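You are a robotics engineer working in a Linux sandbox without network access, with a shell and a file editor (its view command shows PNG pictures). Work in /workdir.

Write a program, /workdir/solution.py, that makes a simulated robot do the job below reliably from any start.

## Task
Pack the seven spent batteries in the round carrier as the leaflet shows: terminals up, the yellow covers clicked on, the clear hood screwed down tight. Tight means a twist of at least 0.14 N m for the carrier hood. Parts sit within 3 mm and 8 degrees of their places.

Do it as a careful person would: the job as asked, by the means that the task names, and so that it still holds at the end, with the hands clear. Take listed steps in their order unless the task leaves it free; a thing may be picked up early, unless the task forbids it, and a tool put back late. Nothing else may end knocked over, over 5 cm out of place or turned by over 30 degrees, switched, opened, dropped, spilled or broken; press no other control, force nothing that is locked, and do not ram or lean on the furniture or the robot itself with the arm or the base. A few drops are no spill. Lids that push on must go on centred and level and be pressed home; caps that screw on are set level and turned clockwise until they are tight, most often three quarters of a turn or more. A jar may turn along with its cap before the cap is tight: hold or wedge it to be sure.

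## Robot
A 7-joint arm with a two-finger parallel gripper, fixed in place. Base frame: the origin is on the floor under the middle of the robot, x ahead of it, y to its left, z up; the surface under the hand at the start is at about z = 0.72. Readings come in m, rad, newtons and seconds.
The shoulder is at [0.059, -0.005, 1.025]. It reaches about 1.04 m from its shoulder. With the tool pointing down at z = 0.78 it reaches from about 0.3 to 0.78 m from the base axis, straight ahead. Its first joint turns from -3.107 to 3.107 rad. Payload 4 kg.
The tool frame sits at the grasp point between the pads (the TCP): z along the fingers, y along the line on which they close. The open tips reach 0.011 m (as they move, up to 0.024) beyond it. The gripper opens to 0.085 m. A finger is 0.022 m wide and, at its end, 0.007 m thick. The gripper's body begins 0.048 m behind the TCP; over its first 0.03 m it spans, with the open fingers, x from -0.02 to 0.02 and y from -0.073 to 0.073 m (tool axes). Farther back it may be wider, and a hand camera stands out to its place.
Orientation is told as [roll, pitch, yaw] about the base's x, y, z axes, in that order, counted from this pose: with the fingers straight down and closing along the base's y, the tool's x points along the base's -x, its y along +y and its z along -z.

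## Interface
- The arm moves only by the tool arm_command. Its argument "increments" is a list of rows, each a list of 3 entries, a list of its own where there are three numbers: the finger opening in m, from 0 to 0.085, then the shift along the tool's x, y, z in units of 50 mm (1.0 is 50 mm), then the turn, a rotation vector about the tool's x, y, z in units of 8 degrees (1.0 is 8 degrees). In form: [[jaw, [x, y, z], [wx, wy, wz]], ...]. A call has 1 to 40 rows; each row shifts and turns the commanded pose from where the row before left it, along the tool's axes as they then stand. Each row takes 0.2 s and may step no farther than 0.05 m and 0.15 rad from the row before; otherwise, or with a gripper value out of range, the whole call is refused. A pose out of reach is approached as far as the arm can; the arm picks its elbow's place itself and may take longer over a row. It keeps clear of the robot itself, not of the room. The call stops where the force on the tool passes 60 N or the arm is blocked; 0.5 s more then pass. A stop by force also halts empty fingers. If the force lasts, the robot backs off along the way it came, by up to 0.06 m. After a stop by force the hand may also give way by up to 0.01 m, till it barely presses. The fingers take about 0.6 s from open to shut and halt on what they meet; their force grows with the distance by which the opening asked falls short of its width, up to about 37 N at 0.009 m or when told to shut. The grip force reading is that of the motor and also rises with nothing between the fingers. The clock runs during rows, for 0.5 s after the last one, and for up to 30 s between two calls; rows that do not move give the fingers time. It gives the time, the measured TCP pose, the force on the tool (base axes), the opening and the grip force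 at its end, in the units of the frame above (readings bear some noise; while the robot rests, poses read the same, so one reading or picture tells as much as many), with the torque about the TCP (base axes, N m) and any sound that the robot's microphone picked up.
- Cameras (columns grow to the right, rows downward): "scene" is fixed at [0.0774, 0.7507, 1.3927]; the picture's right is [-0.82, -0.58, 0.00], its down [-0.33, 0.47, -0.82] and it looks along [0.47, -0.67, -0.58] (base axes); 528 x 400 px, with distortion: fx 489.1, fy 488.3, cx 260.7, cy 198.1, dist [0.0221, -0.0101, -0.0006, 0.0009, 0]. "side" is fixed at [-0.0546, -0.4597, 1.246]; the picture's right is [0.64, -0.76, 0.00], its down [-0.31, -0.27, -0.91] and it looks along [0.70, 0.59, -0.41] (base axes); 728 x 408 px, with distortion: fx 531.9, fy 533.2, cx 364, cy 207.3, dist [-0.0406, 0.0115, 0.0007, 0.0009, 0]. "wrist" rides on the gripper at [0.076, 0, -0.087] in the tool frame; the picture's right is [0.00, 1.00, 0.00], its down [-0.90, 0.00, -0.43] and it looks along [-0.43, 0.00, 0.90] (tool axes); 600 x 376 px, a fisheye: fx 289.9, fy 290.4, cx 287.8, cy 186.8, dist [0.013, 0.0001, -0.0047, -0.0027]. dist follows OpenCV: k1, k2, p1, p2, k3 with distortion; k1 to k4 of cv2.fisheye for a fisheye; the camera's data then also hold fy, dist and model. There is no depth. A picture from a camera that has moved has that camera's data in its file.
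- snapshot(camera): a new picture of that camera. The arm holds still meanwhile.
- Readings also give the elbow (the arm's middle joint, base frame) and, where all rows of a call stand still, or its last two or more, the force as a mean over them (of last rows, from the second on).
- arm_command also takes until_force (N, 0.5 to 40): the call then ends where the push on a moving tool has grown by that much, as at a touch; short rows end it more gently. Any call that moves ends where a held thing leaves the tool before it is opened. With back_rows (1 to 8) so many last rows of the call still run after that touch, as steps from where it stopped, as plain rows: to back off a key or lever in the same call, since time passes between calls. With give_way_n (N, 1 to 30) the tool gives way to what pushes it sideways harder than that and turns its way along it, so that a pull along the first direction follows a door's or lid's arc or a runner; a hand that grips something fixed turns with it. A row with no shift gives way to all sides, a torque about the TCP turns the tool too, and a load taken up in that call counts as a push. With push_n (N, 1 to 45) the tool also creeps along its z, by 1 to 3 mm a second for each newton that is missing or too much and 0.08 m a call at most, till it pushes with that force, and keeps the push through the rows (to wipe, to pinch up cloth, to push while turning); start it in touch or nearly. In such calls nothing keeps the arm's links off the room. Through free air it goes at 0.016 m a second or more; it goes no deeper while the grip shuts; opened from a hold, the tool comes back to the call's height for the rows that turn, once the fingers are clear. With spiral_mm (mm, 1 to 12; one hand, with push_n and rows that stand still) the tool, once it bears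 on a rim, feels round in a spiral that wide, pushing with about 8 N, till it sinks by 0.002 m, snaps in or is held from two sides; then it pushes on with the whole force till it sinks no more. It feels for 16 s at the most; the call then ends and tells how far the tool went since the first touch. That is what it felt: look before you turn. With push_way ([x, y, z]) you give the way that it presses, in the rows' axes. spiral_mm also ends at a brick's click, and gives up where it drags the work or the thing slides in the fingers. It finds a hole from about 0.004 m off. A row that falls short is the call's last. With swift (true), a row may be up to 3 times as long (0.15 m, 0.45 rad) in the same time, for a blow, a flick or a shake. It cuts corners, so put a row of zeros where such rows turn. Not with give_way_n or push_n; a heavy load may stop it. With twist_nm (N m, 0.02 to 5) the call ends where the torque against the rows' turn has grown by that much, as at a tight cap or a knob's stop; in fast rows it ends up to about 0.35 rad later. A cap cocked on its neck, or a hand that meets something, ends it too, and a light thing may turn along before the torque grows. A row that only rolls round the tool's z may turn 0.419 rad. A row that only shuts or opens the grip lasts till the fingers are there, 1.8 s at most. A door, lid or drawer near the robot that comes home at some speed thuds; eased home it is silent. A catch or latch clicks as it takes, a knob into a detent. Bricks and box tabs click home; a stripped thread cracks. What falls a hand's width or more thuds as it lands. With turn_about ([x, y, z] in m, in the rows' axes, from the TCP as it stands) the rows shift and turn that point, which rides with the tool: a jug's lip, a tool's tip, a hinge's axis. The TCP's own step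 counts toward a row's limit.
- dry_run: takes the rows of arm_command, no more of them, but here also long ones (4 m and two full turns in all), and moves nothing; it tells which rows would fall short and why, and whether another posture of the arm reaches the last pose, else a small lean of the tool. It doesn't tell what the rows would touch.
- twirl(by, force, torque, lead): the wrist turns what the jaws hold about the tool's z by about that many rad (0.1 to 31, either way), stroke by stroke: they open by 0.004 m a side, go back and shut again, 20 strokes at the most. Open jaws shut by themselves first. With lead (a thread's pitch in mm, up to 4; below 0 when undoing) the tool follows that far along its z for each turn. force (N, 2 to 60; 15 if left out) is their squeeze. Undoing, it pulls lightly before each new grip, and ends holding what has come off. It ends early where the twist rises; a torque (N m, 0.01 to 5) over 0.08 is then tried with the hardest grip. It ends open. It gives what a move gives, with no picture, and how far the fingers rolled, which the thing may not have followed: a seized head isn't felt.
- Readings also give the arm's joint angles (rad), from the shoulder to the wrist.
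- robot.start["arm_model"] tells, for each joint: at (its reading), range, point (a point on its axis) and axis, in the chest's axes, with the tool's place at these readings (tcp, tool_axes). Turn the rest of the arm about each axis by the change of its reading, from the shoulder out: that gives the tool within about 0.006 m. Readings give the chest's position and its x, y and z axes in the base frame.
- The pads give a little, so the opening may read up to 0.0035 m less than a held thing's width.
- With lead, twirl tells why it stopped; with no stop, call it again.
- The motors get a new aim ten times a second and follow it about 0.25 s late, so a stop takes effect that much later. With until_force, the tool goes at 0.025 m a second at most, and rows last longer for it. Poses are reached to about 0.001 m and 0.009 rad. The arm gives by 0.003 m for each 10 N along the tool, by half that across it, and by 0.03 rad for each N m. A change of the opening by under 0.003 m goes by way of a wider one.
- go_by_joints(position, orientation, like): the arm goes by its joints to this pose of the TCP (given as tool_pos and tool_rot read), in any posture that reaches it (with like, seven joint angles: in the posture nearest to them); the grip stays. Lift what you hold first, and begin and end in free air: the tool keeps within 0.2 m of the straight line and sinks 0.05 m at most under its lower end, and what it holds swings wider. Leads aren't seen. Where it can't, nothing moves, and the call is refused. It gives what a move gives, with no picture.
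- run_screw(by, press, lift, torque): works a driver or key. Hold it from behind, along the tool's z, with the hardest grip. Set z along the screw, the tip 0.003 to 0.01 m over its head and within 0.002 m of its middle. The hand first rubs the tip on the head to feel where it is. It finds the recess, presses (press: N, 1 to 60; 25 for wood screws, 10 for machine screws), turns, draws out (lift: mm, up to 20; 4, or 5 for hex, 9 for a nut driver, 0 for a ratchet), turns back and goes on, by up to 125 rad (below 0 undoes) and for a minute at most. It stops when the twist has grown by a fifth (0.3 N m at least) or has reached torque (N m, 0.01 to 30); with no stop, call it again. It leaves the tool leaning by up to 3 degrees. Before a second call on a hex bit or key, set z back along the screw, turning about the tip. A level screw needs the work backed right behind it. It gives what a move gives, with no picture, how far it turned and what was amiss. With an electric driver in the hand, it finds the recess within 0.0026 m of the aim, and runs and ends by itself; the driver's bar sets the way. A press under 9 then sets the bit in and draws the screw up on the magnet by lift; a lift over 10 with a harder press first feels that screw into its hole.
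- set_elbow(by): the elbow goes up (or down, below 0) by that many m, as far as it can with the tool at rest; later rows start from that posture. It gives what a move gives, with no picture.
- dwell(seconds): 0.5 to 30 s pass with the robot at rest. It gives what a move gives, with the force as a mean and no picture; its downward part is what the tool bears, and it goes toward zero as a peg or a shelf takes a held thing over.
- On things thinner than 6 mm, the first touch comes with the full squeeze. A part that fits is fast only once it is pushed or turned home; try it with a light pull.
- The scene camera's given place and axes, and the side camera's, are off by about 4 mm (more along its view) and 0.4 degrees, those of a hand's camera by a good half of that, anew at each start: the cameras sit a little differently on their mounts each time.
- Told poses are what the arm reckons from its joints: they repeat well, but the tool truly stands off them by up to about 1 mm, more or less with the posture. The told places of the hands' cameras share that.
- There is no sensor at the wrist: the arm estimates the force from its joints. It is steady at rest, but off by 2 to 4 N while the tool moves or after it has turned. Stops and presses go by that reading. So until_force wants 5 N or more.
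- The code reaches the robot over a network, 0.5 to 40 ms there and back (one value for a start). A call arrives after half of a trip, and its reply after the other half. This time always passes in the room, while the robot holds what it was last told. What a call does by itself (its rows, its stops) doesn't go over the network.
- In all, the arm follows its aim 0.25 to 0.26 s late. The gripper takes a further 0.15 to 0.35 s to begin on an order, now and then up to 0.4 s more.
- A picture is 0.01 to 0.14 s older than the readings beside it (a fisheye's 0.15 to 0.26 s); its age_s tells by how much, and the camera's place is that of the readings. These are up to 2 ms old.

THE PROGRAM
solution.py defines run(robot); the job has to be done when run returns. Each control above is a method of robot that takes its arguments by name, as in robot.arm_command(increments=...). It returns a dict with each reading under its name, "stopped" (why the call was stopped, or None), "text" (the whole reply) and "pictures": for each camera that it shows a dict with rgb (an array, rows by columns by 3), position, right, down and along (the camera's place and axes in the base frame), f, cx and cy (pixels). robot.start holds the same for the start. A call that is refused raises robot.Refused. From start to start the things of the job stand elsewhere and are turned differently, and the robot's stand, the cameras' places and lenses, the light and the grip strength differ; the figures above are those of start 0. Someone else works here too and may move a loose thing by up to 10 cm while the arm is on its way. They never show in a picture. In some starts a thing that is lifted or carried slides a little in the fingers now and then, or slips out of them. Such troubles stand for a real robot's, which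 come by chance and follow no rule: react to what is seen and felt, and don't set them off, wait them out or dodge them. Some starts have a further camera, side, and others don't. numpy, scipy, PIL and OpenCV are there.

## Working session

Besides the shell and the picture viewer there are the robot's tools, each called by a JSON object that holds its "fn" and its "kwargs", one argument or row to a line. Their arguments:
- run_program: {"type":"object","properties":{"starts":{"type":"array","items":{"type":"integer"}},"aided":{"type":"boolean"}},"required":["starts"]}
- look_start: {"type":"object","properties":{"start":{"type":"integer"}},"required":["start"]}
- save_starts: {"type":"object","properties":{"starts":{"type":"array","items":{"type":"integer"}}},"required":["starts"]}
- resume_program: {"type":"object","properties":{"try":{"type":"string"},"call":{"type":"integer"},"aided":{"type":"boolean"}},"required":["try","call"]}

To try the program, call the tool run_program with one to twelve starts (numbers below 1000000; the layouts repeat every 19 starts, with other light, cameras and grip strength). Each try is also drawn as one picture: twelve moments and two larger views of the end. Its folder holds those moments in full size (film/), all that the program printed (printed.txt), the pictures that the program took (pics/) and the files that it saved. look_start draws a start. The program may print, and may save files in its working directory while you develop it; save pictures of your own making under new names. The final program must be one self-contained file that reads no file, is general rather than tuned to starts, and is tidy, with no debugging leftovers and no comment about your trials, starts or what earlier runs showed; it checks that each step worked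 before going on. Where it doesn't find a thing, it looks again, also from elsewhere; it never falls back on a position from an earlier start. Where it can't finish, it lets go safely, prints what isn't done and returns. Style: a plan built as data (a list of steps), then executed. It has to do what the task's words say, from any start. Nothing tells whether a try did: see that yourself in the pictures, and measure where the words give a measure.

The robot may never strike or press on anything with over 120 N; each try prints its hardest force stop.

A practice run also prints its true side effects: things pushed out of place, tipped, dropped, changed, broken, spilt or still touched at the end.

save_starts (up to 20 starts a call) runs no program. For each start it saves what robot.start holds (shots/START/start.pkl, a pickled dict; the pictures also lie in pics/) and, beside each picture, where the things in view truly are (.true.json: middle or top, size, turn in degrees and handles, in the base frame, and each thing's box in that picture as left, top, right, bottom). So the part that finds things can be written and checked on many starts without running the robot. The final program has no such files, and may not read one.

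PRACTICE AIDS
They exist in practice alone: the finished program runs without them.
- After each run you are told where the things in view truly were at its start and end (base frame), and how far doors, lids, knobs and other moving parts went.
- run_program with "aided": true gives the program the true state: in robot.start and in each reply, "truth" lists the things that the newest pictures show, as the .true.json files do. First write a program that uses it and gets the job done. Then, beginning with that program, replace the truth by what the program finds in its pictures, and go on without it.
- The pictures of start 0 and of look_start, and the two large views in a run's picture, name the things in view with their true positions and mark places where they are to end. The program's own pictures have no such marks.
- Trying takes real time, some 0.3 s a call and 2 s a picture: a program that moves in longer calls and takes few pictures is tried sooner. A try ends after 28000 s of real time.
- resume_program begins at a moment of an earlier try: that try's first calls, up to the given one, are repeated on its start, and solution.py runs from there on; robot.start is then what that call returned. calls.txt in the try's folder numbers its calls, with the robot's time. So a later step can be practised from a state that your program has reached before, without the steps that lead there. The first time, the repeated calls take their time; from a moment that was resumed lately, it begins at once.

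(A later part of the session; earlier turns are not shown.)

```bash
cd /workdir/dev; cat m4_find.py
```

```text
# ---------------------------------------------------------------- finding things

# The colours by which parts are sought, round by round; in poor light one may pass for another.
SOUGHT_BY = ({"hood": RED, "cover": YELLOW, "medium": GREEN}, {"large": BLUE, "block": BLACK},
             {"large": BLACK, "medium": BLACK, "block": BLUE})
NEEDED = {"large": 2, "medium": 2, "block": 3, "cover": 3, "hood": 1}
SPARE = {"large": 4, "medium": 2, "block": 6, "cover": 1, "hood": 1}     # further places worth a try
GOOD_MATCH = {"large": 0.42, "medium": 0.42, "block": 0.5, "cover": 0.5, "hood": 0.45, "carrier": 0.42}
UPRIGHT, OVERTURNED, ON_SIDE, ON_END = np.eye(3), FLIP, spin(0, np.pi / 2), spin(1, np.pi / 2)
WAYS_TO_REST = {
    "large": (UPRIGHT, ON_SIDE, OVERTURNED),
    "medium": (UPRIGHT, ON_SIDE, OVERTURNED),
    "block": (UPRIGHT, ON_SIDE, ON_END, OVERTURNED),
    "cover": (UPRIGHT, ON_SIDE, ON_END),
    "hood": (UPRIGHT,),
}
PERCHES = (0.0, 0.02, 0.04, 0.06)   # heights at which a part may have come to rest on the carrier


@dataclass(eq=False)
class Part:
    kind: str
    frame: np.ndarray
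    quality: float = 0.0
    sights: list = field(default_factory=list)      # the views, with masks, that show it where it is
    place: tuple = None                             # (kind, socket), once it is packed

    @property
    def solids(self):
        return part_solids(self.kind, self.frame)


def peaks(image, least, count, spacing):
    """The cells of an image's highest peaks."""
    image, found = image.copy(), []
    while len(found) < count and image.max() > least:
        found.append(np.unravel_index(image.argmax(), image.shape))
        cv2.circle(image, (int(found[-1][1]), int(found[-1][0])), spacing, -1.0, -1)
    return found


def distinct(frames, count, spacing):
    """The first so many poses that lie apart from each other."""
    frames, chosen = np.array(frames), []
    while len(frames) and len(chosen) < count:
        chosen.append(frames[0])
        frames = frames[gap(frames, frames[0]) > spacing]
    return chosen


def spot_carrier(view):
    """Find the ring of red sockets anywhere on the bench; gives the pose and how well it matches."""
    step = 0.003
    plane = np.stack(np.broadcast_arrays(np.arange(-0.1, 1, step)[:, None], np.arange(-0.7, 0.7, step),
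                                         BENCH_Z + BOARD[2] + 0.02), -1)
    pixels = view.project(plane)
    seen = np.float32(sample(view.clear, pixels))
    red = seen * view.likeness(pixels, np.array(RED), 0)
    radius = np.hypot(*np.mgrid[-40:41, -40:41]) * step

    def ring(inner, outer):
        kernel = np.float32((radius >= inner) & (radius < outer))
        return cv2.filter2D(red, -1, kernel) / (cv2.filter2D(seen, -1, kernel) + 0.2 * kernel.sum())

    match, found = Match("carrier", [(view, view.clear)]), []
    for cell in peaks(ring(0.038, 0.076) - ring(0, 0.03) - 2 * ring(0.085, 0.12), 0.02, 3, 20):
        seeds = pose(plane[cell] - 0.02 * UP, spin(2, np.radians(np.arange(0, 360, 5))))
        for index in np.argsort(-match.score(seeds, 0))[:6]:
            found.append(match.refine(seeds[index], (0.005, 0.005, 0.002, 0, 0, 0.05)))
    return max(((frame, match.quality(frame)) for frame in found), key=lambda pair: pair[1], default=(None, 0.0))


def spot_board(view, carrier):
    """Find the board under the carrier, and take a first colour balance from it."""
    mask = view.without(carrier_solids(carrier))
    ring = view.project(apply(carrier, np.column_stack([polygon(DISC_RADIUS + 0.009, 120), np.zeros(120)])))
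    view.camera.gain = WOOD_RGB / np.median(sample(view.rgb, ring)[sample(mask, ring) > 0], 0)
    match = Match("board", [(view, mask)])
    outwards = np.arctan2(carrier[1, 3], carrier[0, 3])
    seeds = pose(carrier[:3, 3], spin(2, outwards + np.radians(np.arange(-75, 76, 2.5))))
    return match.refine(seeds[match.score(seeds, 0).argmax()], (0.004, 0.004, 0, 0, 0, 0.03))


class Scene:
    """What is known of the bench: the board, the carrier and the parts."""

    def __init__(self, carrier, board):
        self.carrier, self.board, self.parts = carrier, board, []
        self.doubted = []           # poses at which a part was thought to be, but was not
        self.failed = []            # grasps that did not get hold of anything

    def loose(self, *kinds):
        return [part for part in self.parts if part.place is None and part.kind in (kinds or NEEDED)]

    def packed(self, kind, socket=None):
        return next((part for part in self.parts if part.place == (kind, socket)), None)

    def seat(self, kind, socket=None):
        """The pose in which a part belongs."""
        if kind == "hood":
            return shifted(self.carrier, (FLOOR_Z + HOOD_DROP) * UP)
        if kind == "cover":
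            rise = SIZE["block"][2] / 2 + COVER_TOP - SIZE["cover"][2] / 2
            return self.packed("block", socket).frame @ pose(rise * UP)
        return self.carrier @ socket_frame(socket) @ pose(SIZE[kind][2] / 2 * UP)

    def move_carrier(self, frame):
        for part in self.parts:
            if part.place:
                part.frame = frame @ inverse(self.carrier) @ part.frame
        self.carrier = frame

    def missing(self):
        counts = {kind: count - sum(part.kind == kind for part in self.parts) for kind, count in NEEDED.items()}
        return {kind: count for kind, count in counts.items() if count > 0}

    def things(self, *but):
        return [solid for part in self.parts if part not in but for solid in part.solids]

    def rivals(self, kind, *but):
        """The solids of the known parts that might be taken for one of this kind."""
        kinds = SOCKETS if kind in SOCKETS else (kind,)
        return self.things(*but, *(part for part in self.parts if part.kind not in kinds))

    def has_room(self, part, frame):
        return clearance(0.6 * SHAPES[part.kind].points, frame, self.rivals(part.kind, part)) > 0

    def obstacles(self, *but):
        return backdrop_solids(self.board) + carrier_solids(self.carrier)[1:] + self.things(*but)

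    def floors(self):
        return ground_solids(self.board) + carrier_solids(self.carrier)[:1]

    def ground(self, points):
        """The height of the bench, the board or the carrier's disc under each point."""
        local = np.abs((points - self.board[:3, 3]) @ self.board[:3, :2])
        height = self.board[2, 3] - BOARD[2] * (local > np.array(BOARD[:2]) / 2 - 0.002).any(-1)
        on_disc = np.linalg.norm((points - self.carrier[:3, 3])[..., :2], axis=-1) < DISC_RADIUS - 0.002
        return np.where(on_disc, self.carrier[2, 3] + 0.008, height)

    def rested(self, kind, frames):
        """The poses, raised or lowered till the part stands on the ground."""
        points = apply(frames, SHAPES[kind].points)
        return shifted(frames, (self.ground(points) - points[..., 2]).max(-1)[..., None] * UP)

    def settle_board(self, carrier, views):
        """Take over the calibrated carrier, fit the board at its height and balance the colours by the wood."""
        self.carrier = carrier
        sights = [(view, view.without(carrier_solids(carrier))) for view in views]
        seed = shifted(self.board, (carrier - self.board)[2, 3] * UP)
        self.board = Match("board", sights).refine(seed, (0.01, 0.01, 0, 0, 0, 0.02))
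        points = apply(self.board, grid(np.linspace(-0.09, 0.09, 10), np.linspace(-0.29, 0.29, 30), [0]))
        wood = [sample(view.rgb, view.project(points))[sample(mask, view.project(points)) > 0] for view, mask in sights]
        views[0].camera.gain = WOOD_RGB / np.median(np.vstack(wood), 0)

    def on_carrier(self, frame, reach=DISC_RADIUS):
        return length((frame - self.carrier)[..., :2, 3]) < reach

    def aloft(self, kind, frame):
        """Whether a part in this pose may rest on the carrier or on what is packed into it."""
        return self.on_carrier(frame, DISC_RADIUS + SIZE[kind][0] / 2 - 0.01)

    def carrier_match(self, views):
        """A match of the carrier's sockets or, if the hood is over them, of what is packed into it."""
        knobs = [part.solids[-1] for part in self.parts if part.kind == "hood" and self.on_carrier(part.frame, 0.03)]
        covers = knobs or [part.solids[-1] for part in self.parts]
        return Match("packed" if knobs else "carrier", [(view, view.without(covers)) for view in views])

    def carrier_in(self, view):
        """Whether the view is close and free enough to show the carrier well, with no hood fallen over it."""
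        if "hood" in self.missing() or any(self.aloft("hood", hood.frame) for hood in self.loose("hood")):
            return False
        return view.distance(self.carrier) < 0.33 and Match("carrier", [(view, view.clear)]).shown(self.carrier) > 0.8

    def track_carrier(self, view):
        """Follow small moves of the carrier; False if the view does not show it there."""
        match = self.carrier_match([view])
        frame = match.refine(self.carrier, (0.002, 0.002, 0.0007, 0, 0, 0.02), stiffness=0.002)
        seen = match.prominence(frame) > 6 if match.kind == "packed" else match.quality(frame) > GOOD_MATCH["carrier"]
        if seen:
            self.move_carrier(frame)
        return bool(seen)

    def find_carrier(self, views):
        """Find the carrier afresh, and which way round it stands; False if the views do not show it."""
        rough, quality = max(map(spot_carrier, views), key=lambda pair: pair[1], default=(None, 0.0))
        if not quality:
            return False
        rough, found = shifted(rough, (self.carrier - rough)[2, 3] * UP), []
        for index in range(len(SOCKETS)):
            before = self.carrier
            self.move_carrier(turned(rough, 2 * np.pi * index / len(SOCKETS)))
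            match = self.carrier_match(views)
            frame = match.refine(self.carrier, (0.004, 0.004, 0.002, 0, 0, 0.03), (0, 0, 1, 1, 1))
            found.append((match.quality(frame), frame))
            self.move_carrier(before)
        quality, frame = max(found, key=lambda pair: pair[0])
        if quality > GOOD_MATCH["carrier"]:
            self.move_carrier(frame)
        return quality > GOOD_MATCH["carrier"]

    def track_knob(self, hood, view):
        """Follow the hood on its thread; False if the view does not show it there."""
        match = Match("hood", [(view, view.clear)])
        seeds = turned(hood.frame, np.radians(np.arange(-20, 21, 5)))
        seed = seeds[match.score(seeds, 0).argmax()]
        frame = match.refine(seed, (0.0015, 0.0015, 0.001, 0, 0, 0.08), stiffness=0.002)
        if match.quality(frame) < GOOD_MATCH["hood"]:
            return False
        hood.frame = frame
        return True

    def take_seat(self, part, socket, views):
        """Count a part as packed if the views show it in its seat, the right way up."""
        seat = self.seat(part.kind, socket)
        if part.kind == "hood":
            seat = shifted(turned(seat, heading(part.frame) - heading(seat)), THREAD_TRAVEL * UP)
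        match = self.match(part.kind, seat, views, [part])
        if match is None:
            return False
        fit = partial(match.refine, spread=(0.0007, 0.0007, 0.0004, 0.01, 0.01, 0.02), stages=(1, 1, 2, 2),
                      stiffness=0.01)
        frame = fit(seat)
        if match.quality(frame) < 0.8 * GOOD_MATCH[part.kind]:
            return False
        if part.kind in SOCKETS and match.merit(fit(reverse(seat))) > match.merit(frame) + 0.01:
            return False
        part.frame, part.place = seat, (part.kind, socket)
        return True

    def take_hood(self, hood):
        """Count the hood as set on if it is level at a height that only the post gives it, wherever that now is."""
        offset = (hood.frame - self.seat("hood"))[:3, 3]
        if tilt(hood.frame) > 0.05 or not -0.003 < offset[2] < THREAD_TRAVEL + 0.004 or length(offset) > 0.12:
            return False
        self.move_carrier(shifted(self.carrier, offset * [1, 1, 0]))
        hood.frame, hood.place = pose(hood.frame[:3, 3], spin(2, heading(hood.frame))), ("hood", None)
        return True

    def match(self, kind, frame, views, but=(), most=4):
        """A match of the kind against the views that show the place best."""
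        others, leaflet = self.things(*but) + carrier_solids(self.carrier)[1:], leaflet_solid(self.board)
        screens = [leaflet] if (inverse(leaflet.frame) @ frame)[0, 3] > 0 else []
        sights = []
        for view in views:
            nearer = [solid for solid in others if view.distance(solid.frame) < view.distance(frame)]
            mask = view.without(nearer + screens)
            sights.append((Match(kind, [(view, mask)]).shown(frame) ** 2 / view.distance(frame), view, mask))
        sights = sorted((sight for sight in sights if sight[0] > 0.4), key=lambda sight: -sight[0])[:most]
        return Match(kind, [sight[1:] for sight in sights]) if sights else None

    def propped(self, kind, frame, but):
        """Whether a part in this pose has anything to lean on."""
        points = apply(frame, SHAPES[kind].points)
        return np.ptp(self.ground(points)) > 0 or clearance(points, np.eye(4), self.obstacles(but)) < 0.003

    def locate(self, match, near, known=None):
        """Fit a part that stands, lies or leans near a pose; a known part most likely still points as it did."""
        kind, found = match.kind, []
        aloft = self.aloft(kind, near)
        heights = np.append(PERCHES, (near - self.rested(kind, near))[2, 3]) if aloft else np.zeros(1)

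        def search(seeds, spread, turn_spread, **options):
            seeds = shifted(self.rested(kind, seeds)[:, None], heights[:, None] * UP).reshape(-1, 4, 4)
            frame = match.refine(seeds[match.score(seeds, 0).argmax()], (spread, spread, 0.003 * aloft, *turn_spread),
                                 settle=None if aloft else partial(self.rested, kind), **options)
            doubt = 0.03 * (tilt(frame) > 1e-4)
            if turn_spread[0]:
                doubt += 0.005 if aloft or self.propped(kind, frame, known) else 0.12
            trust = 0.04 * bool(known and frame[:3, 2] @ near[:3, 2] > 0.98)
            found.append((match.merit(frame) - doubt + trust, doubt, frame))
            found.sort(key=lambda entry: -entry[0])

        def search_resting(way, centre, reach):
            spins = kind not in CELLS or way is ON_SIDE
            options = grid(*[(-reach, 0, reach)] * 2, [0], np.radians(np.arange(0, 360, 20)) if spins else [0])
            search(pose(centre + options[:, :3], spin(2, options[:, 3]) @ way), 0.5 * reach, (0, 0, 0.15 * spins))

        for way in WAYS_TO_REST[kind]:
            search_resting(way, near[:3, 3], 0.008)
        for way in WAYS_TO_REST[kind][:2]:
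            search_resting(way, found[0][2][:3, 3], 0.004)
        lean = 0.07 if kind == "hood" and not aloft else 0.3
        for seed in found[0][2], near if tilt(near) else found[-1 if kind == "hood" else 2][2]:
            moves = RANDOM.normal(size=(150, 6)) * [0.002, 0.002, 0, lean, lean, 0.5 * lean]
            moves[0] = 0
            search(pose(seed[:3, 3] + moves[:, :3], turn(moves[:, 3:]) @ seed[:3, :3]), 0.002,
                   (0.5 * lean, 0.5 * lean, 0.12), stages=(0, 0, 1, 1, 1, 1, 2, 2, 2, 2))
        if kind in SOCKETS:
            search(reverse(found[0][2][None]), 0.0015, (0, 0, 0.03), stages=(1, 1, 1, 2, 2))
        _, doubt, frame = found[0]
        if kind == "cover" and match.merit(reverse(frame)) > match.merit(frame) + 0.015:
            frame = reverse(frame)
        return Part(kind, frame, match.quality(frame) - doubt, match.sights)

    def sharpen(self, part, view):
        """Fit a loose part anew with the help of a close view; False if it is not there or one view is not enough."""
        close = self.match(part.kind, part.frame, [view], [part])
        if close is None:
            return False
        found = self.locate(Match(part.kind, close.sights + part.sights[:3]), part.frame, part)
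        frame = close.refine(found.frame, (0.001, 0.001, 0, 0, 0, 0.03), (1, 1, 2, 2, 2), stiffness=0.005)
        surprising = gap(frame, part.frame) > 0.007 or frame[:3, 2] @ part.frame[:3, 2] < 0.9
        if close.quality(frame) < (1.0 if surprising else 0.6) * GOOD_MATCH[part.kind]:
            return False
        if surprising and not (part.sights and self.has_room(part, frame)):
            return False
        part.frame, part.sights = frame, found.sights
        return True

    def gone(self, view):
        """The loose parts that the view ought to show, but does not, less those found again after a false alarm."""
        parts = []
        for part in self.loose():
            if view.distance(part.frame) > 0.36 or any(gap(part.frame, frame) < 0.005 for frame in self.doubted):
                continue
            match = self.match(part.kind, part.frame, [view], [part])
            if match and match.shown(part.frame) > 0.8:
                frame = match.refine(part.frame, (0.002, 0.002, 0, 0, 0, 0.03), (0, 1, 1))
                if match.quality(frame) < 0.6 * GOOD_MATCH[part.kind]:
                    parts.append(part)
        return parts

    def candidates(self, kind, colour, views, count):
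        """Places at which the views agree on the colour."""
        step = 0.004
        xs, ys = np.arange(BENCH_FRONT + 0.005, LEAFLET_BACK - 0.02, step), np.arange(*WORK_AREA_Y, step)
        plane = apply(self.board, np.stack(np.broadcast_arrays(xs[:, None], ys, 0.0), -1))
        plane[..., 2] = self.ground(plane) + (HOOD_DROP if kind == "hood" else 0.010)
        covers = self.things() + [leaflet_solid(self.board)]
        covers += carrier_solids(self.carrier) if colour in (BLACK, BLUE, RED) else []
        total, weight = 0.0, 4.0
        for view in views:
            pixels = view.project(plane)
            share = sample(view.without(covers), pixels) / ((plane - view.told[:3, 3]) ** 2).sum(-1)
            total, weight = total + share * view.likeness(pixels, np.array(colour), 1), weight + share
        support = cv2.GaussianBlur(total / weight, (0, 0), 1.5)
        sides = [np.minimum(np.roll(support, shift, (0, 1)), np.roll(support, np.negative(shift), (0, 1)))
                 for shift in ((10, 0), (7, 7), (0, 10), (-7, 7))]
        support -= np.max(sides, 0)
        return [pose(plane[cell]) for cell in peaks(support, 0.07, count, 6)]

    def candidates_round(self, kind, centre, views):
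        """The best of very many poses round a place, and the free seats there: for where colours tell little."""
        match = self.match(kind, pose(np.append(centre[:2], self.board[2, 3] + 0.03)), views, self.parts)
        if match is None:
            return []
        match = Match(kind, [(view, view.without(self.rivals(kind))) for view, _ in match.sights])
        spots = grid(*[np.arange(-0.096, 0.1, 0.012)] * 2, [0])
        spots = centre + spots[length(spots) < 0.1]
        stacks = []
        for way, angle in itertools.product(WAYS_TO_REST[kind], np.radians(np.arange(0, 360, 30))):
            if kind not in ROUND or way is ON_SIDE or not angle:
                low = self.rested(kind, pose(spots, spin(2, angle) @ way))
                stacks += [low] + [shifted(low[self.aloft(kind, low)], height * UP) for height in PERCHES[1:]]
        scores = np.concatenate([match.score(stack, 0) for stack in stacks if len(stack)])
        seeds = distinct(np.concatenate(stacks)[np.argsort(-scores)], 25, 0.013)
        seats = [self.seat(kind, socket) for socket, fits in enumerate(SOCKETS)
                 if fits == kind and not self.packed(kind, socket)]
        seeds += [shifted(seat, rise * UP) for seat in seats for rise in (0, 0.014, 0.018)
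                  if self.on_carrier(pose(centre), 2 * DISC_RADIUS)]
        frames = [match.refine(seed, (0.004, 0.004, 0.003, 0.2, 0.2, 0.15), (0, 0, 1, 1, 1)) for seed in seeds]
        return distinct(sorted(frames, key=match.quality, reverse=True), 3, 0.02)

    def add_parts(self, places, views, centre, leniency):
        """Fit parts at some places, each with its kind, and take over those that match well."""
        matches = [(self.match(kind, near, views), near) for kind, near in places]
        found = [self.locate(match, near) for match, near in matches if match]
        for part in found:
            expected = centre is not None and length((part.frame[:3, 3] - centre)[:2]) < 0.12
            doubts = sum(gap(part.frame, frame) < 0.01 for frame in self.doubted)
            part.quality += max(leniency, 0.1 * (expected and not self.on_carrier(part.frame))) - 0.04 * doubts
        for part in sorted(found, key=lambda part: GOOD_MATCH[part.kind] - part.quality):
            match = self.match(part.kind, part.frame, views)
            if match and part.kind in self.missing() and self.has_room(part, part.frame):
                part.quality *= min(1.0, 0.65 + 0.15 * sum(
                    Match(part.kind, [sight]).shown(part.frame) for sight in match.sights))
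                if part.quality > GOOD_MATCH[part.kind]:
                    self.parts.append(part)

    def find_parts(self, views, centre=None, leniency=0.0):
        """Look in the views for the parts whose places are not known, and most closely round the centre."""
        for colours in SOUGHT_BY:
            places = [(kind, self.rested(kind, near)) for kind, count in self.missing().items() if kind in colours
                      for near in self.candidates(kind, colours[kind], views, count + SPARE[kind])]
            if centre is not None:
                places += [(kind, near) for kind in self.missing() if kind in colours
                           for near in self.candidates_round(kind, centre, views)]
            self.add_parts(places, views, centre, leniency)
```

{"fn": "run_program", "kwargs": {
  "starts": [140,141,142,143,151,159,160,161]
}}

```text
start 140: the program ran to its end; ended at 524 s after 284 calls; force stops 0; side effects: none; picture: runs/026_start140/film.png
truly, at the start (base frame, m): large battery middle [0.782, -0.223, 0.751], turned 87.0 degrees; block battery middle [0.713, -0.133, 0.753], turned 39.0 degrees; medium battery middle [0.617, -0.257, 0.745], turned 11.0 degrees; block battery middle [0.514, 0.075, 0.744], turned -60.0 degrees; large battery middle [0.633, -0.115, 0.76], turned 34.0 degrees; block battery middle [0.644, -0.198, 0.744], turned -81.0 degrees; medium battery middle [0.545, -0.239, 0.745], turned -78.0 degrees; terminal cover middle [0.563, -0.076, 0.737], turned 116.0 degrees; terminal cover middle [0.686, 0.0, 0.737], turned 128.0 degrees; terminal cover middle [0.699, -0.071, 0.737], turned 34.0 degrees; carrier hood middle [0.597, 0.351, 0.779], turned 62.0 degrees; battery carrier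 middle [0.635, 0.13, 0.779], turned -90.0 degrees; battery board middle [0.635, 0.13, 0.724], turned -90.0 degrees
truly, at the end (base frame, m): large battery middle [0.583, 0.104, 0.77], turned 111.0 degrees; block battery middle [0.583, 0.154, 0.763], turned 154.0 degrees; medium battery middle [0.623, 0.184, 0.764], turned -8.0 degrees; block battery middle [0.622, 0.073, 0.763], turned -103.0 degrees; large battery middle [0.691, 0.128, 0.77], turned 129.0 degrees; block battery middle [0.671, 0.173, 0.763], turned -129.0 degrees; medium battery middle [0.67, 0.083, 0.764], turned -26.0 degrees; terminal cover middle [0.583, 0.154, 0.784], turned 154.0 degrees; terminal cover middle [0.622, 0.073, 0.784], turned 77.0 degrees; terminal cover middle [0.671, 0.173, 0.784], turned 50.0 degrees; carrier hood middle [0.634, 0.128, 0.789], turned 52.0 degrees; battery carrier middle [0.634, 0.128, 0.779], turned -91.0 degrees; battery board middle [0.634, 0.129, 0.724], turned -90.0 degrees; leaflet middle [0.86, 0.103, 0.853], turned -88.0 degrees; green-marked carton top front flap middle [0.983, 0.26, 0.956], turned to -1.0 degrees (shut 90.0, open 0.0); green-marked carton middle [0.983, 0.26, 0.821], turned -94.0 degrees
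truly, parts that move: red carton top front flap turns from 90 (shut) to 0 (open) degrees: -52.8 at the start, -52.8 to -52.8 on the way, -52.8 at the end; green-marked carton top front flap turns from 90 (shut) to 0 (open) degrees: -1 at the start, -1 to -1 on the way, -1 at the end; plain carton top front flap turns from 90 (shut) to 0 (open) degrees: 2 at the start, 2 to 2 on the way, 2 at the end; small carton top front flap turns from 90 (shut) to 0 (open) degrees: 48.2 at the start, 48.2 to 48.2 on the way, 48.2 at the end; small carton tape length turns from 0 (shut) to 165 (open) degrees: -90 at the start, -90 to -90 on the way, -90 at the end; plain carton tape length turns from 0 (shut) to 165 (open) degrees: -90 at the start, -90 to -90 on the way, -90 at the end; green-marked carton tape length turns from 0 (shut) to 165 (open) degrees: -90 at the start, -90 to -90 on the way, -90 at the end; small carton top left flap turns from 90 (shut) to 0 (open) degrees: -12 at the start, -12 to -12 on the way, -12 at the end
The carrier is packed and its hood is tight.

start 141: the program ran to its end; ended at 638 s after 341 calls; force stops 0; side effects: none; picture: runs/026_start141/film.png
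truly, at the start (base frame, m): large battery middle [0.697, 0.235, 0.751], turned 140.0 degrees; block battery middle [0.659, 0.186, 0.744], turned 16.0 degrees; medium battery middle [0.468, 0.043, 0.754], turned -136.0 degrees; block battery middle [0.414, 0.028, 0.744], turned -61.0 degrees; large battery middle [0.571, 0.142, 0.76], turned -145.0 degrees; block battery middle [0.539, 0.179, 0.753], turned -82.0 degrees; medium battery middle [0.581, -0.003, 0.733], turned -134.0 degrees; terminal cover middle [0.179, 0.308, 0.737], turned 47.0 degrees; terminal cover middle [0.484, 0.152, 0.737], turned 94.0 degrees; terminal cover middle [0.542, 0.082, 0.737], turned -95.0 degrees; carrier hood middle [0.142, 0.469, 0.779], turned 63.0 degrees; battery carrier middle [0.357, 0.258, 0.779], turned -45.0 degrees; battery board middle [0.357, 0.258, 0.724], turned -45.0 degrees; plain carton top front flap middle [0.752, 0.379, 0.944], turned to 2.0 degrees (shut 90.0, open 0.0); leaflet middle [0.517, 0.418, 0.853], turned -45.0 degrees; plain carton middle [0.751, 0.379, 0.816], turned -61.0 degrees
truly, at the end (base frame, m): large battery middle [0.338, 0.206, 0.77], turned -105.0 degrees; block battery middle [0.388, 0.211, 0.763], turned 122.0 degrees; medium battery middle [0.31, 0.29, 0.764], turned -48.0 degrees; block battery middle [0.303, 0.241, 0.763], turned 19.0 degrees; large battery middle [0.398, 0.3, 0.77], turned -40.0 degrees; block battery middle [0.352, 0.316, 0.763], turned -84.0 degrees; medium battery middle [0.414, 0.253, 0.764], turned -5.0 degrees; terminal cover middle [0.388, 0.211, 0.784], turned -58.0 degrees; terminal cover middle [0.352, 0.316, 0.784], turned 96.0 degrees; terminal cover middle [0.303, 0.241, 0.784], turned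 19.0 degrees; carrier hood middle [0.358, 0.259, 0.789], turned -97.0 degrees; battery carrier middle [0.358, 0.259, 0.779], turned -45.0 degrees; battery board middle [0.357, 0.258, 0.724], turned -45.0 degrees; leaflet middle [0.517, 0.418, 0.853], turned -45.0 degrees; foil-lined carton top front flap middle [0.628, 0.48, 0.905], turned to -35.1 degrees (shut 90.0, open 0.0); green-marked carton top front flap middle [0.51, 0.596, 0.956], turned to -1.0 degrees (shut 90.0, open 0.0)
truly, parts that move: plain carton top front flap turns from 90 (shut) to 0 (open) degrees: 2 at the start, 2 to 2 on the way, 2 at the end; red carton top front flap turns from 90 (shut) to 0 (open) degrees: -52.8 at the start, -52.8 to -52.8 on the way, -52.8 at the end; green-marked carton top front flap turns from 90 (shut) to 0 (open) degrees: -1 at the start, -1 to -1 on the way, -1 at the end; foil-lined carton top front flap turns from 90 (shut) to 0 (open) degrees: -35.1 at the start, -35.1 to -35.1 on the way, -35.1 at the end; small carton top front flap turns from 90 (shut) to 0 (open) degrees: 48.2 at the start, 48.2 to 48.2 on the way, 48.2 at the end; plain carton tape length turns from 0 (shut) to 165 (open) degrees: -90 at the start, -90 to -90 on the way, -90 at the end; small carton top left flap turns from 90 (shut) to 0 (open) degrees: -12 at the start, -12 to -12 on the way, -12 at the end; small carton far side panel turns from 0 (shut) to 88 (open) degrees: 0 at the start, 0 to 0 on the way, 0 at the end
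Could not put a medium battery into socket 7 this time: the medium slipped out of the fingers.
The carrier is packed and its hood is tight.

start 142: the program ran to its end; ended at 819 s after 406 calls; force stops 0; side effects: none; picture: runs/026_start142/film.png
truly, at the start (base frame, m): large battery middle [0.46, -0.023, 0.751], turned 148.0 degrees; block battery middle [0.614, -0.149, 0.744], turned 136.0 degrees; medium battery middle [0.777, -0.121, 0.745], turned 153.0 degrees; block battery middle [0.698, -0.19, 0.744], turned 173.0 degrees; large battery middle [0.584, -0.061, 0.76], turned 64.0 degrees; block battery middle [0.654, -0.104, 0.753], turned 127.0 degrees; medium battery middle [0.645, -0.042, 0.754], turned 136.0 degrees; terminal cover middle [0.617, 0.052, 0.737], turned -159.0 degrees; terminal cover middle [0.461, 0.04, 0.728], turned -60.0 degrees; terminal cover middle [0.516, -0.228, 0.728], turned -16.0 degrees; carrier hood middle [0.527, 0.427, 0.779], turned 42.0 degrees; battery carrier middle [0.585, 0.18, 0.779], turned -90.0 degrees; battery board middle [0.585, 0.18, 0.724], turned -90.0 degrees; leaflet middle [0.808, 0.163, 0.853], turned -88.0 degrees
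truly, at the end (base frame, m): large battery middle [0.535, 0.156, 0.77], turned -125.0 degrees; block battery middle [0.574, 0.125, 0.763], turned -103.0 degrees; medium battery middle [0.622, 0.136, 0.764], turned 42.0 degrees; block battery middle [0.623, 0.225, 0.763], turned -129.0 degrees; large battery middle [0.644, 0.181, 0.77], turned 153.0 degrees; block battery middle [0.535, 0.206, 0.763], turned 154.0 degrees; medium battery middle [0.574, 0.236, 0.764], turned 103.0 degrees; terminal cover middle [0.623, 0.225, 0.784], turned -129.0 degrees; terminal cover middle [0.574, 0.125, 0.784], turned -103.0 degrees; terminal cover middle [0.535, 0.206, 0.784], turned -26.0 degrees; carrier hood middle [0.587, 0.18, 0.789], turned 102.0 degrees; battery carrier middle [0.587, 0.18, 0.779], turned -90.0 degrees; battery board middle [0.585, 0.18, 0.724], turned -90.0 degrees; leaflet middle [0.808, 0.163, 0.853], turned -88.0 degrees; green-marked carton top front flap middle [0.933, 0.31, 0.956], turned to -1.0 degrees (shut 90.0, open 0.0); green-marked carton middle [0.933, 0.31, 0.821], turned -94.0 degrees
truly, parts that move: red carton top front flap turns from 90 (shut) to 0 (open) degrees: -52.8 at the start, -52.8 to -52.8 on the way, -52.8 at the end; green-marked carton top front flap turns from 90 (shut) to 0 (open) degrees: -1 at the start, -1 to -1 on the way, -1 at the end; plain carton top front flap turns from 90 (shut) to 0 (open) degrees: 2 at the start, 2 to 2 on the way, 2 at the end; small carton top front flap turns from 90 (shut) to 0 (open) degrees: 48.2 at the start, 48.2 to 48.2 on the way, 48.2 at the end; small carton tape length turns from 0 (shut) to 165 (open) degrees: -90 at the start, -90 to -90 on the way, -90 at the end; plain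 carton tape length turns from 0 (shut) to 165 (open) degrees: -90 at the start, -90 to -90 on the way, -90 at the end; green-marked carton tape length turns from 0 (shut) to 165 (open) degrees: -90 at the start, -90 to -90 on the way, -90 at the end; small carton far side panel turns from 0 (shut) to 88 (open) degrees: 0 at the start, 0 to 0 on the way, 0 at the end
Could not put a medium battery into socket 7 this time: the medium slipped out of the fingers.
Could not put a block battery into socket 4 this time: the block slipped out of the fingers.
Could not put a block battery into socket 4 this time: the block slipped out of the fingers.
The carrier is packed and its hood is tight.

start 143: the program ran to its end; ended at 728 s after 379 calls; force stops 0; side effects: none; picture: runs/026_start143/film.png
truly, at the start (base frame, m): large battery middle [0.677, -0.077, 0.76], turned -150.0 degrees; block battery middle [0.747, -0.275, 0.744], turned 121.0 degrees; medium battery middle [0.771, -0.085, 0.754], turned 78.0 degrees; block battery middle [0.591, -0.282, 0.744], turned 71.0 degrees; large battery middle [0.848, -0.147, 0.736], turned 94.0 degrees; block battery middle [0.623, -0.104, 0.753], turned -11.0 degrees; medium battery middle [0.645, -0.234, 0.745], turned 76.0 degrees; terminal cover middle [0.563, 0.014, 0.732], turned -122.0 degrees; terminal cover middle [0.564, -0.078, 0.728], turned -107.0 degrees; terminal cover middle [0.672, -0.167, 0.737], turned 140.0 degrees; carrier hood middle [0.649, 0.372, 0.779], turned -65.0 degrees; battery carrier middle [0.685, 0.13, 0.779], turned -90.0 degrees; battery board middle [0.685, 0.13, 0.724], turned -90.0 degrees
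truly, at the end (base frame, m): large battery middle [0.744, 0.13, 0.77], turned -61.0 degrees; block battery middle [0.674, 0.075, 0.763], turned 77.0 degrees; medium battery middle [0.723, 0.086, 0.764], turned 102.0 degrees; block battery middle [0.723, 0.175, 0.763], turned 51.0 degrees; large battery middle [0.635, 0.106, 0.77], turned 20.0 degrees; block battery middle [0.636, 0.155, 0.763], turned -26.0 degrees; medium battery middle [0.675, 0.185, 0.764], turned 149.0 degrees; terminal cover middle [0.636, 0.155, 0.784], turned 154.0 degrees; terminal cover middle [0.674, 0.075, 0.784], turned -103.0 degrees; terminal cover middle [0.723, 0.175, 0.784], turned -129.0 degrees; carrier hood middle [0.687, 0.13, 0.789], turned -98.0 degrees; battery carrier middle [0.687, 0.13, 0.779], turned -90.0 degrees; battery board middle [0.685, 0.13, 0.724], turned -90.0 degrees; leaflet middle [0.9, 0.13, 0.853], turned -90.0 degrees; foil-lined carton top front flap middle [1.034, 0.095, 0.905], turned to -35.1 degrees (shut 90.0, open 0.0); green-marked carton top front flap middle [1.033, 0.26, 0.956], turned to -1.0 degrees (shut 90.0, open 0.0)
truly, parts that move: red carton top front flap turns from 90 (shut) to 0 (open) degrees: -52.8 at the start, -52.8 to -52.8 on the way, -52.8 at the end; green-marked carton top front flap turns from 90 (shut) to 0 (open) degrees: -1 at the start, -1 to -1 on the way, -1 at the end; foil-lined carton top front flap turns from 90 (shut) to 0 (open) degrees: -35.1 at the start, -35.1 to -35.1 on the way, -35.1 at the end; plain carton top front flap turns from 90 (shut) to 0 (open) degrees: 2 at the start, 2 to 2 on the way, 2 at the end; small carton top front flap turns from 90 (shut) to 0 (open) degrees: 48.2 at the start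, 48.2 to 48.2 on the way, 48.2 at the end; small carton tape length turns from 0 (shut) to 165 (open) degrees: -90 at the start, -90 to -90 on the way, -90 at the end; plain carton tape length turns from 0 (shut) to 165 (open) degrees: -90 at the start, -90 to -90 on the way, -90 at the end; small carton far side panel turns from 0 (shut) to 88 (open) degrees: 0 at the start, 0 to 0 on the way, 0 at the end
Could not put a large battery into socket 5 this time: the large is no longer where it was seen.
Could not put a block battery into socket 6 this time: the block is no longer where it was seen.
The carrier is packed and its hood is tight.

start 151: the program ran to its end; ended at 583 s after 310 calls; force stops 0; side effects: none; picture: runs/026_start151/film.png
truly, at the start (base frame, m): large battery middle [0.667, -0.217, 0.76], turned -51.0 degrees; block battery middle [0.565, -0.315, 0.744], turned 18.0 degrees; medium battery middle [0.524, -0.262, 0.733], turned 179.0 degrees; block battery middle [0.495, -0.302, 0.744], turned 44.0 degrees; large battery middle [0.66, -0.151, 0.76], turned -171.0 degrees; block battery middle [0.559, -0.046, 0.753], turned -114.0 degrees; medium battery middle [0.589, -0.091, 0.754], turned 79.0 degrees; terminal cover middle [0.74, -0.207, 0.728], turned 161.0 degrees; terminal cover middle [0.468, -0.188, 0.733], turned -178.0 degrees; terminal cover middle [0.605, -0.182, 0.737], turned 46.0 degrees; carrier hood middle [0.577, 0.357, 0.779], turned 94.0 degrees
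truly, at the end (base frame, m): large battery middle [0.535, 0.056, 0.77], turned -130.0 degrees; block battery middle [0.535, 0.105, 0.763], turned 154.0 degrees; medium battery middle [0.622, 0.036, 0.764], turned 12.0 degrees; block battery middle [0.573, 0.025, 0.763], turned 77.0 degrees; large battery middle [0.643, 0.08, 0.77], turned -125.0 degrees; block battery middle [0.622, 0.124, 0.763], turned -129.0 degrees; medium battery middle [0.573, 0.136, 0.764], turned 137.0 degrees; terminal cover middle [0.535, 0.105, 0.784], turned 154.0 degrees; terminal cover middle [0.573, 0.025, 0.784], turned 77.0 degrees; terminal cover middle [0.622, 0.124, 0.784], turned 51.0 degrees; carrier hood middle [0.586, 0.08, 0.789], turned 68.0 degrees; battery carrier middle [0.586, 0.08, 0.779], turned -90.0 degrees; battery board middle [0.585, 0.08, 0.724], turned -90.0 degrees; leaflet middle [0.8, 0.08, 0.853], turned -90.0 degrees; foil-lined carton top front flap middle [0.934, 0.045, 0.905], turned to -35.1 degrees (shut 90.0, open 0.0); green-marked carton top front flap middle [0.933, 0.21, 0.956], turned to -1.0 degrees (shut 90.0, open 0.0)
truly, parts that move: red carton top front flap turns from 90 (shut) to 0 (open) degrees: -52.8 at the start, -52.8 to -52.8 on the way, -52.8 at the end; green-marked carton top front flap turns from 90 (shut) to 0 (open) degrees: -1 at the start, -1 to -1 on the way, -1 at the end; foil-lined carton top front flap turns from 90 (shut) to 0 (open) degrees: -35.1 at the start, -35.1 to -35.1 on the way, -35.1 at the end; plain carton top front flap turns from 90 (shut) to 0 (open) degrees: 2 at the start, 2 to 2 on the way, 2 at the end; small carton top front flap turns from 90 (shut) to 0 (open) degrees: 48.2 at the start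, 48.2 to 48.2 on the way, 48.2 at the end; small carton tape length turns from 0 (shut) to 165 (open) degrees: -90 at the start, -90 to -90 on the way, -90 at the end; plain carton tape length turns from 0 (shut) to 165 (open) degrees: -90 at the start, -90 to -90 on the way, -90 at the end; green-marked carton tape length turns from 0 (shut) to 165 (open) degrees: -90 at the start, -90 to -90 on the way, -90 at the end
The carrier is packed and its hood is tight.

start 159: the program ran to its end; ended at 511 s after 280 calls; force stops 0; side effects: none; picture: runs/026_start159/film.png
truly, at the start (base frame, m): large battery middle [0.782, -0.223, 0.751], turned 87.0 degrees; block battery middle [0.713, -0.133, 0.753], turned 39.0 degrees; medium battery middle [0.617, -0.257, 0.745], turned 11.0 degrees; block battery middle [0.514, 0.075, 0.744], turned -60.0 degrees; large battery middle [0.633, -0.115, 0.76], turned 34.0 degrees; block battery middle [0.644, -0.198, 0.744], turned -81.0 degrees; medium battery middle [0.545, -0.239, 0.745], turned -78.0 degrees; terminal cover middle [0.563, -0.076, 0.737], turned 116.0 degrees; terminal cover middle [0.686, 0.0, 0.737], turned 128.0 degrees; terminal cover middle [0.699, -0.071, 0.737], turned 34.0 degrees; carrier hood middle [0.597, 0.351, 0.779], turned 62.0 degrees; battery carrier middle [0.635, 0.13, 0.779], turned -90.0 degrees; battery board middle [0.635, 0.13, 0.724], turned -90.0 degrees
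truly, at the end (base frame, m): large battery middle [0.585, 0.105, 0.77], turned 114.0 degrees; block battery middle [0.672, 0.174, 0.763], turned 51.0 degrees; medium battery middle [0.624, 0.186, 0.764], turned 99.0 degrees; block battery middle [0.624, 0.074, 0.763], turned -103.0 degrees; large battery middle [0.694, 0.13, 0.77], turned 154.0 degrees; block battery middle [0.585, 0.155, 0.763], turned -26.0 degrees; medium battery middle [0.672, 0.086, 0.764], turned -25.0 degrees; terminal cover middle [0.585, 0.155, 0.784], turned 155.0 degrees; terminal cover middle [0.624, 0.074, 0.784], turned 77.0 degrees; terminal cover middle [0.672, 0.174, 0.784], turned 51.0 degrees; carrier hood middle [0.636, 0.13, 0.789], turned 38.0 degrees; battery carrier middle [0.636, 0.13, 0.779], turned -90.0 degrees; battery board middle [0.635, 0.13, 0.724], turned -90.0 degrees; leaflet middle [0.86, 0.103, 0.853], turned -88.0 degrees; green-marked carton top front flap middle [0.983, 0.26, 0.956], turned to -1.0 degrees (shut 90.0, open 0.0); green-marked carton middle [0.983, 0.26, 0.821], turned -94.0 degrees
truly, parts that move: red carton top front flap turns from 90 (shut) to 0 (open) degrees: -52.8 at the start, -52.8 to -52.8 on the way, -52.8 at the end; green-marked carton top front flap turns from 90 (shut) to 0 (open) degrees: -1 at the start, -1 to -1 on the way, -1 at the end; plain carton top front flap turns from 90 (shut) to 0 (open) degrees: 2 at the start, 2 to 2 on the way, 2 at the end; small carton top front flap turns from 90 (shut) to 0 (open) degrees: 48.2 at the start, 48.2 to 48.2 on the way, 48.2 at the end; small carton tape length turns from 0 (shut) to 165 (open) degrees: -90 at the start, -90 to -90 on the way, -90 at the end; plain carton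 tape length turns from 0 (shut) to 165 (open) degrees: -90 at the start, -90 to -90 on the way, -90 at the end; small carton top left flap turns from 90 (shut) to 0 (open) degrees: -12 at the start, -12 to -12 on the way, -12 at the end; small carton far side panel turns from 0 (shut) to 88 (open) degrees: 0 at the start, 0 to 0 on the way, 0 at the end
The carrier is packed and its hood is tight.

start 160: the program ran to its end; ended at 627 s after 343 calls; force stops 0; side effects: none; picture: runs/026_start160/film.png
truly, at the start (base frame, m): large battery middle [0.697, 0.235, 0.751], turned 140.0 degrees; block battery middle [0.659, 0.186, 0.744], turned 16.0 degrees; medium battery middle [0.468, 0.043, 0.754], turned -136.0 degrees; block battery middle [0.414, 0.028, 0.744], turned -61.0 degrees; large battery middle [0.571, 0.142, 0.76], turned -145.0 degrees; block battery middle [0.539, 0.179, 0.753], turned -82.0 degrees; medium battery middle [0.581, -0.003, 0.733], turned -134.0 degrees; terminal cover middle [0.179, 0.308, 0.737], turned 47.0 degrees; terminal cover middle [0.484, 0.152, 0.737], turned 94.0 degrees; terminal cover middle [0.542, 0.082, 0.737], turned -95.0 degrees; carrier hood middle [0.142, 0.469, 0.779], turned 63.0 degrees; battery carrier middle [0.357, 0.258, 0.779], turned -45.0 degrees; battery board middle [0.357, 0.258, 0.724], turned -45.0 degrees; leaflet middle [0.517, 0.418, 0.853], turned -45.0 degrees; plain carton top front flap middle [0.752, 0.379, 0.944], turned to 2.0 degrees (shut 90.0, open 0.0); foil-lined carton top front flap middle [0.628, 0.48, 0.905], turned to -35.1 degrees (shut 90.0, open 0.0)
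truly, at the end (base frame, m): large battery middle [0.337, 0.205, 0.77], turned -115.0 degrees; block battery middle [0.387, 0.21, 0.763], turned 122.0 degrees; medium battery middle [0.308, 0.289, 0.764], turned -49.0 degrees; block battery middle [0.303, 0.24, 0.763], turned 19.0 degrees; large battery middle [0.397, 0.299, 0.77], turned -162.0 degrees; block battery middle [0.35, 0.315, 0.763], turned -85.0 degrees; medium battery middle [0.413, 0.252, 0.764], turned 4.0 degrees; terminal cover middle [0.387, 0.21, 0.784], turned -58.0 degrees; terminal cover middle [0.35, 0.315, 0.784], turned 95.0 degrees; terminal cover middle [0.303, 0.24, 0.784], turned -162.0 degrees; carrier hood middle [0.357, 0.259, 0.789], turned -98.0 degrees; battery carrier middle [0.357, 0.259, 0.779], turned -45.0 degrees; battery board middle [0.357, 0.258, 0.724], turned -45.0 degrees; leaflet middle [0.517, 0.418, 0.853], turned -45.0 degrees; foil-lined carton top front flap middle [0.628, 0.48, 0.905], turned to -35.1 degrees (shut 90.0, open 0.0); green-marked carton top front flap middle [0.51, 0.596, 0.956], turned to -1.0 degrees (shut 90.0, open 0.0)
truly, parts that move: plain carton top front flap turns from 90 (shut) to 0 (open) degrees: 2 at the start, 2 to 2 on the way, 2 at the end; foil-lined carton top front flap turns from 90 (shut) to 0 (open) degrees: -35.1 at the start, -35.1 to -35.1 on the way, -35.1 at the end; red carton top front flap turns from 90 (shut) to 0 (open) degrees: -52.8 at the start, -52.8 to -52.8 on the way, -52.8 at the end; green-marked carton top front flap turns from 90 (shut) to 0 (open) degrees: -1 at the start, -1 to -1 on the way, -1 at the end; small carton top front flap turns from 90 (shut) to 0 (open) degrees: 48.2 at the start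, 48.2 to 48.2 on the way, 48.2 at the end; plain carton tape length turns from 0 (shut) to 165 (open) degrees: -90 at the start, -90 to -90 on the way, -90 at the end; small carton top left flap turns from 90 (shut) to 0 (open) degrees: -12 at the start, -12 to -12 on the way, -12 at the end; small carton far side panel turns from 0 (shut) to 88 (open) degrees: 0 at the start, 0 to 0 on the way, 0 at the end
The carrier is packed and its hood is tight.

start 161: the program ran to its end; ended at 579 s after 315 calls; force stops 0; side effects: none; picture: runs/026_start161/film.png
truly, at the start (base frame, m): large battery middle [0.46, -0.023, 0.751], turned 148.0 degrees; block battery middle [0.614, -0.149, 0.744], turned 136.0 degrees; medium battery middle [0.777, -0.121, 0.745], turned 153.0 degrees; block battery middle [0.698, -0.19, 0.744], turned 173.0 degrees; large battery middle [0.584, -0.061, 0.76], turned 64.0 degrees; block battery middle [0.654, -0.104, 0.753], turned 127.0 degrees; medium battery middle [0.645, -0.042, 0.754], turned 136.0 degrees; terminal cover middle [0.617, 0.052, 0.737], turned -159.0 degrees; terminal cover middle [0.461, 0.04, 0.728], turned -60.0 degrees; terminal cover middle [0.516, -0.228, 0.728], turned -16.0 degrees; carrier hood middle [0.527, 0.427, 0.779], turned 42.0 degrees; battery carrier middle [0.585, 0.18, 0.779], turned -90.0 degrees; battery board middle [0.585, 0.18, 0.724], turned -90.0 degrees; leaflet middle [0.808, 0.163, 0.853], turned -88.0 degrees
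truly, at the end (base frame, m): large battery middle [0.535, 0.156, 0.77], turned -128.0 degrees; block battery middle [0.573, 0.125, 0.763], turned 77.0 degrees; medium battery middle [0.621, 0.136, 0.764], turned -107.0 degrees; block battery middle [0.534, 0.206, 0.763], turned 154.0 degrees; large battery middle [0.643, 0.18, 0.77], turned 154.0 degrees; block battery middle [0.622, 0.225, 0.763], turned 51.0 degrees; medium battery middle [0.573, 0.236, 0.764], turned -138.0 degrees; terminal cover middle [0.534, 0.206, 0.784], turned 154.0 degrees; terminal cover middle [0.573, 0.125, 0.784], turned -103.0 degrees; terminal cover middle [0.622, 0.225, 0.784], turned 51.0 degrees; carrier hood middle [0.586, 0.18, 0.789], turned 96.0 degrees; battery carrier middle [0.586, 0.18, 0.779], turned -90.0 degrees; battery board middle [0.585, 0.18, 0.724], turned -90.0 degrees; leaflet middle [0.808, 0.163, 0.853], turned -88.0 degrees; green-marked carton top front flap middle [0.933, 0.31, 0.956], turned to -1.0 degrees (shut 90.0, open 0.0); green-marked carton middle [0.933, 0.31, 0.821], turned -94.0 degrees
truly, parts that move: red carton top front flap turns from 90 (shut) to 0 (open) degrees: -52.8 at the start, -52.8 to -52.8 on the way, -52.8 at the end; green-marked carton top front flap turns from 90 (shut) to 0 (open) degrees: -1 at the start, -1 to -1 on the way, -1 at the end; plain carton top front flap turns from 90 (shut) to 0 (open) degrees: 2 at the start, 2 to 2 on the way, 2 at the end; small carton top front flap turns from 90 (shut) to 0 (open) degrees: 48.2 at the start, 48.2 to 48.2 on the way, 48.2 at the end; small carton tape length turns from 0 (shut) to 165 (open) degrees: -90 at the start, -90 to -90 on the way, -90 at the end; plain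 carton tape length turns from 0 (shut) to 165 (open) degrees: -90 at the start, -90 to -90 on the way, -90 at the end; green-marked carton tape length turns from 0 (shut) to 165 (open) degrees: -90 at the start, -90 to -90 on the way, -90 at the end; small carton far side panel turns from 0 (shut) to 88 (open) degrees: 0 at the start, 0 to 0 on the way, 0 at the end
The carrier is packed and its hood is tight.
```

```bash
cd /workdir/dev; cmp ../solution.py ../runs/026_start161/solution.py && cmp ../solution.py ../runs/024_start124/solution.py && echo same; python nubs.py 026 2>/dev/null; grep -l slipped ../runs/02[456]_start*/printed.txt | wc -l;  cat ../runs/02[456]_start*/printed.txt | sed 's/.*this time: //' | sort | uniq -c
```

```text
same
7
     24 The carrier is packed and its hood is tight.
      4 the block is no longer where it was seen.
      2 the block slipped out of the fingers.
      4 the cover slipped out of the fingers.
      1 the fingers did not close on the large.
      1 the hood slipped out of the fingers.
      3 the large is no longer where it was seen.
      6 the large slipped out of the fingers.
      1 the medium is no longer where it was seen.
      3 the medium slipped out of the fingers.
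```

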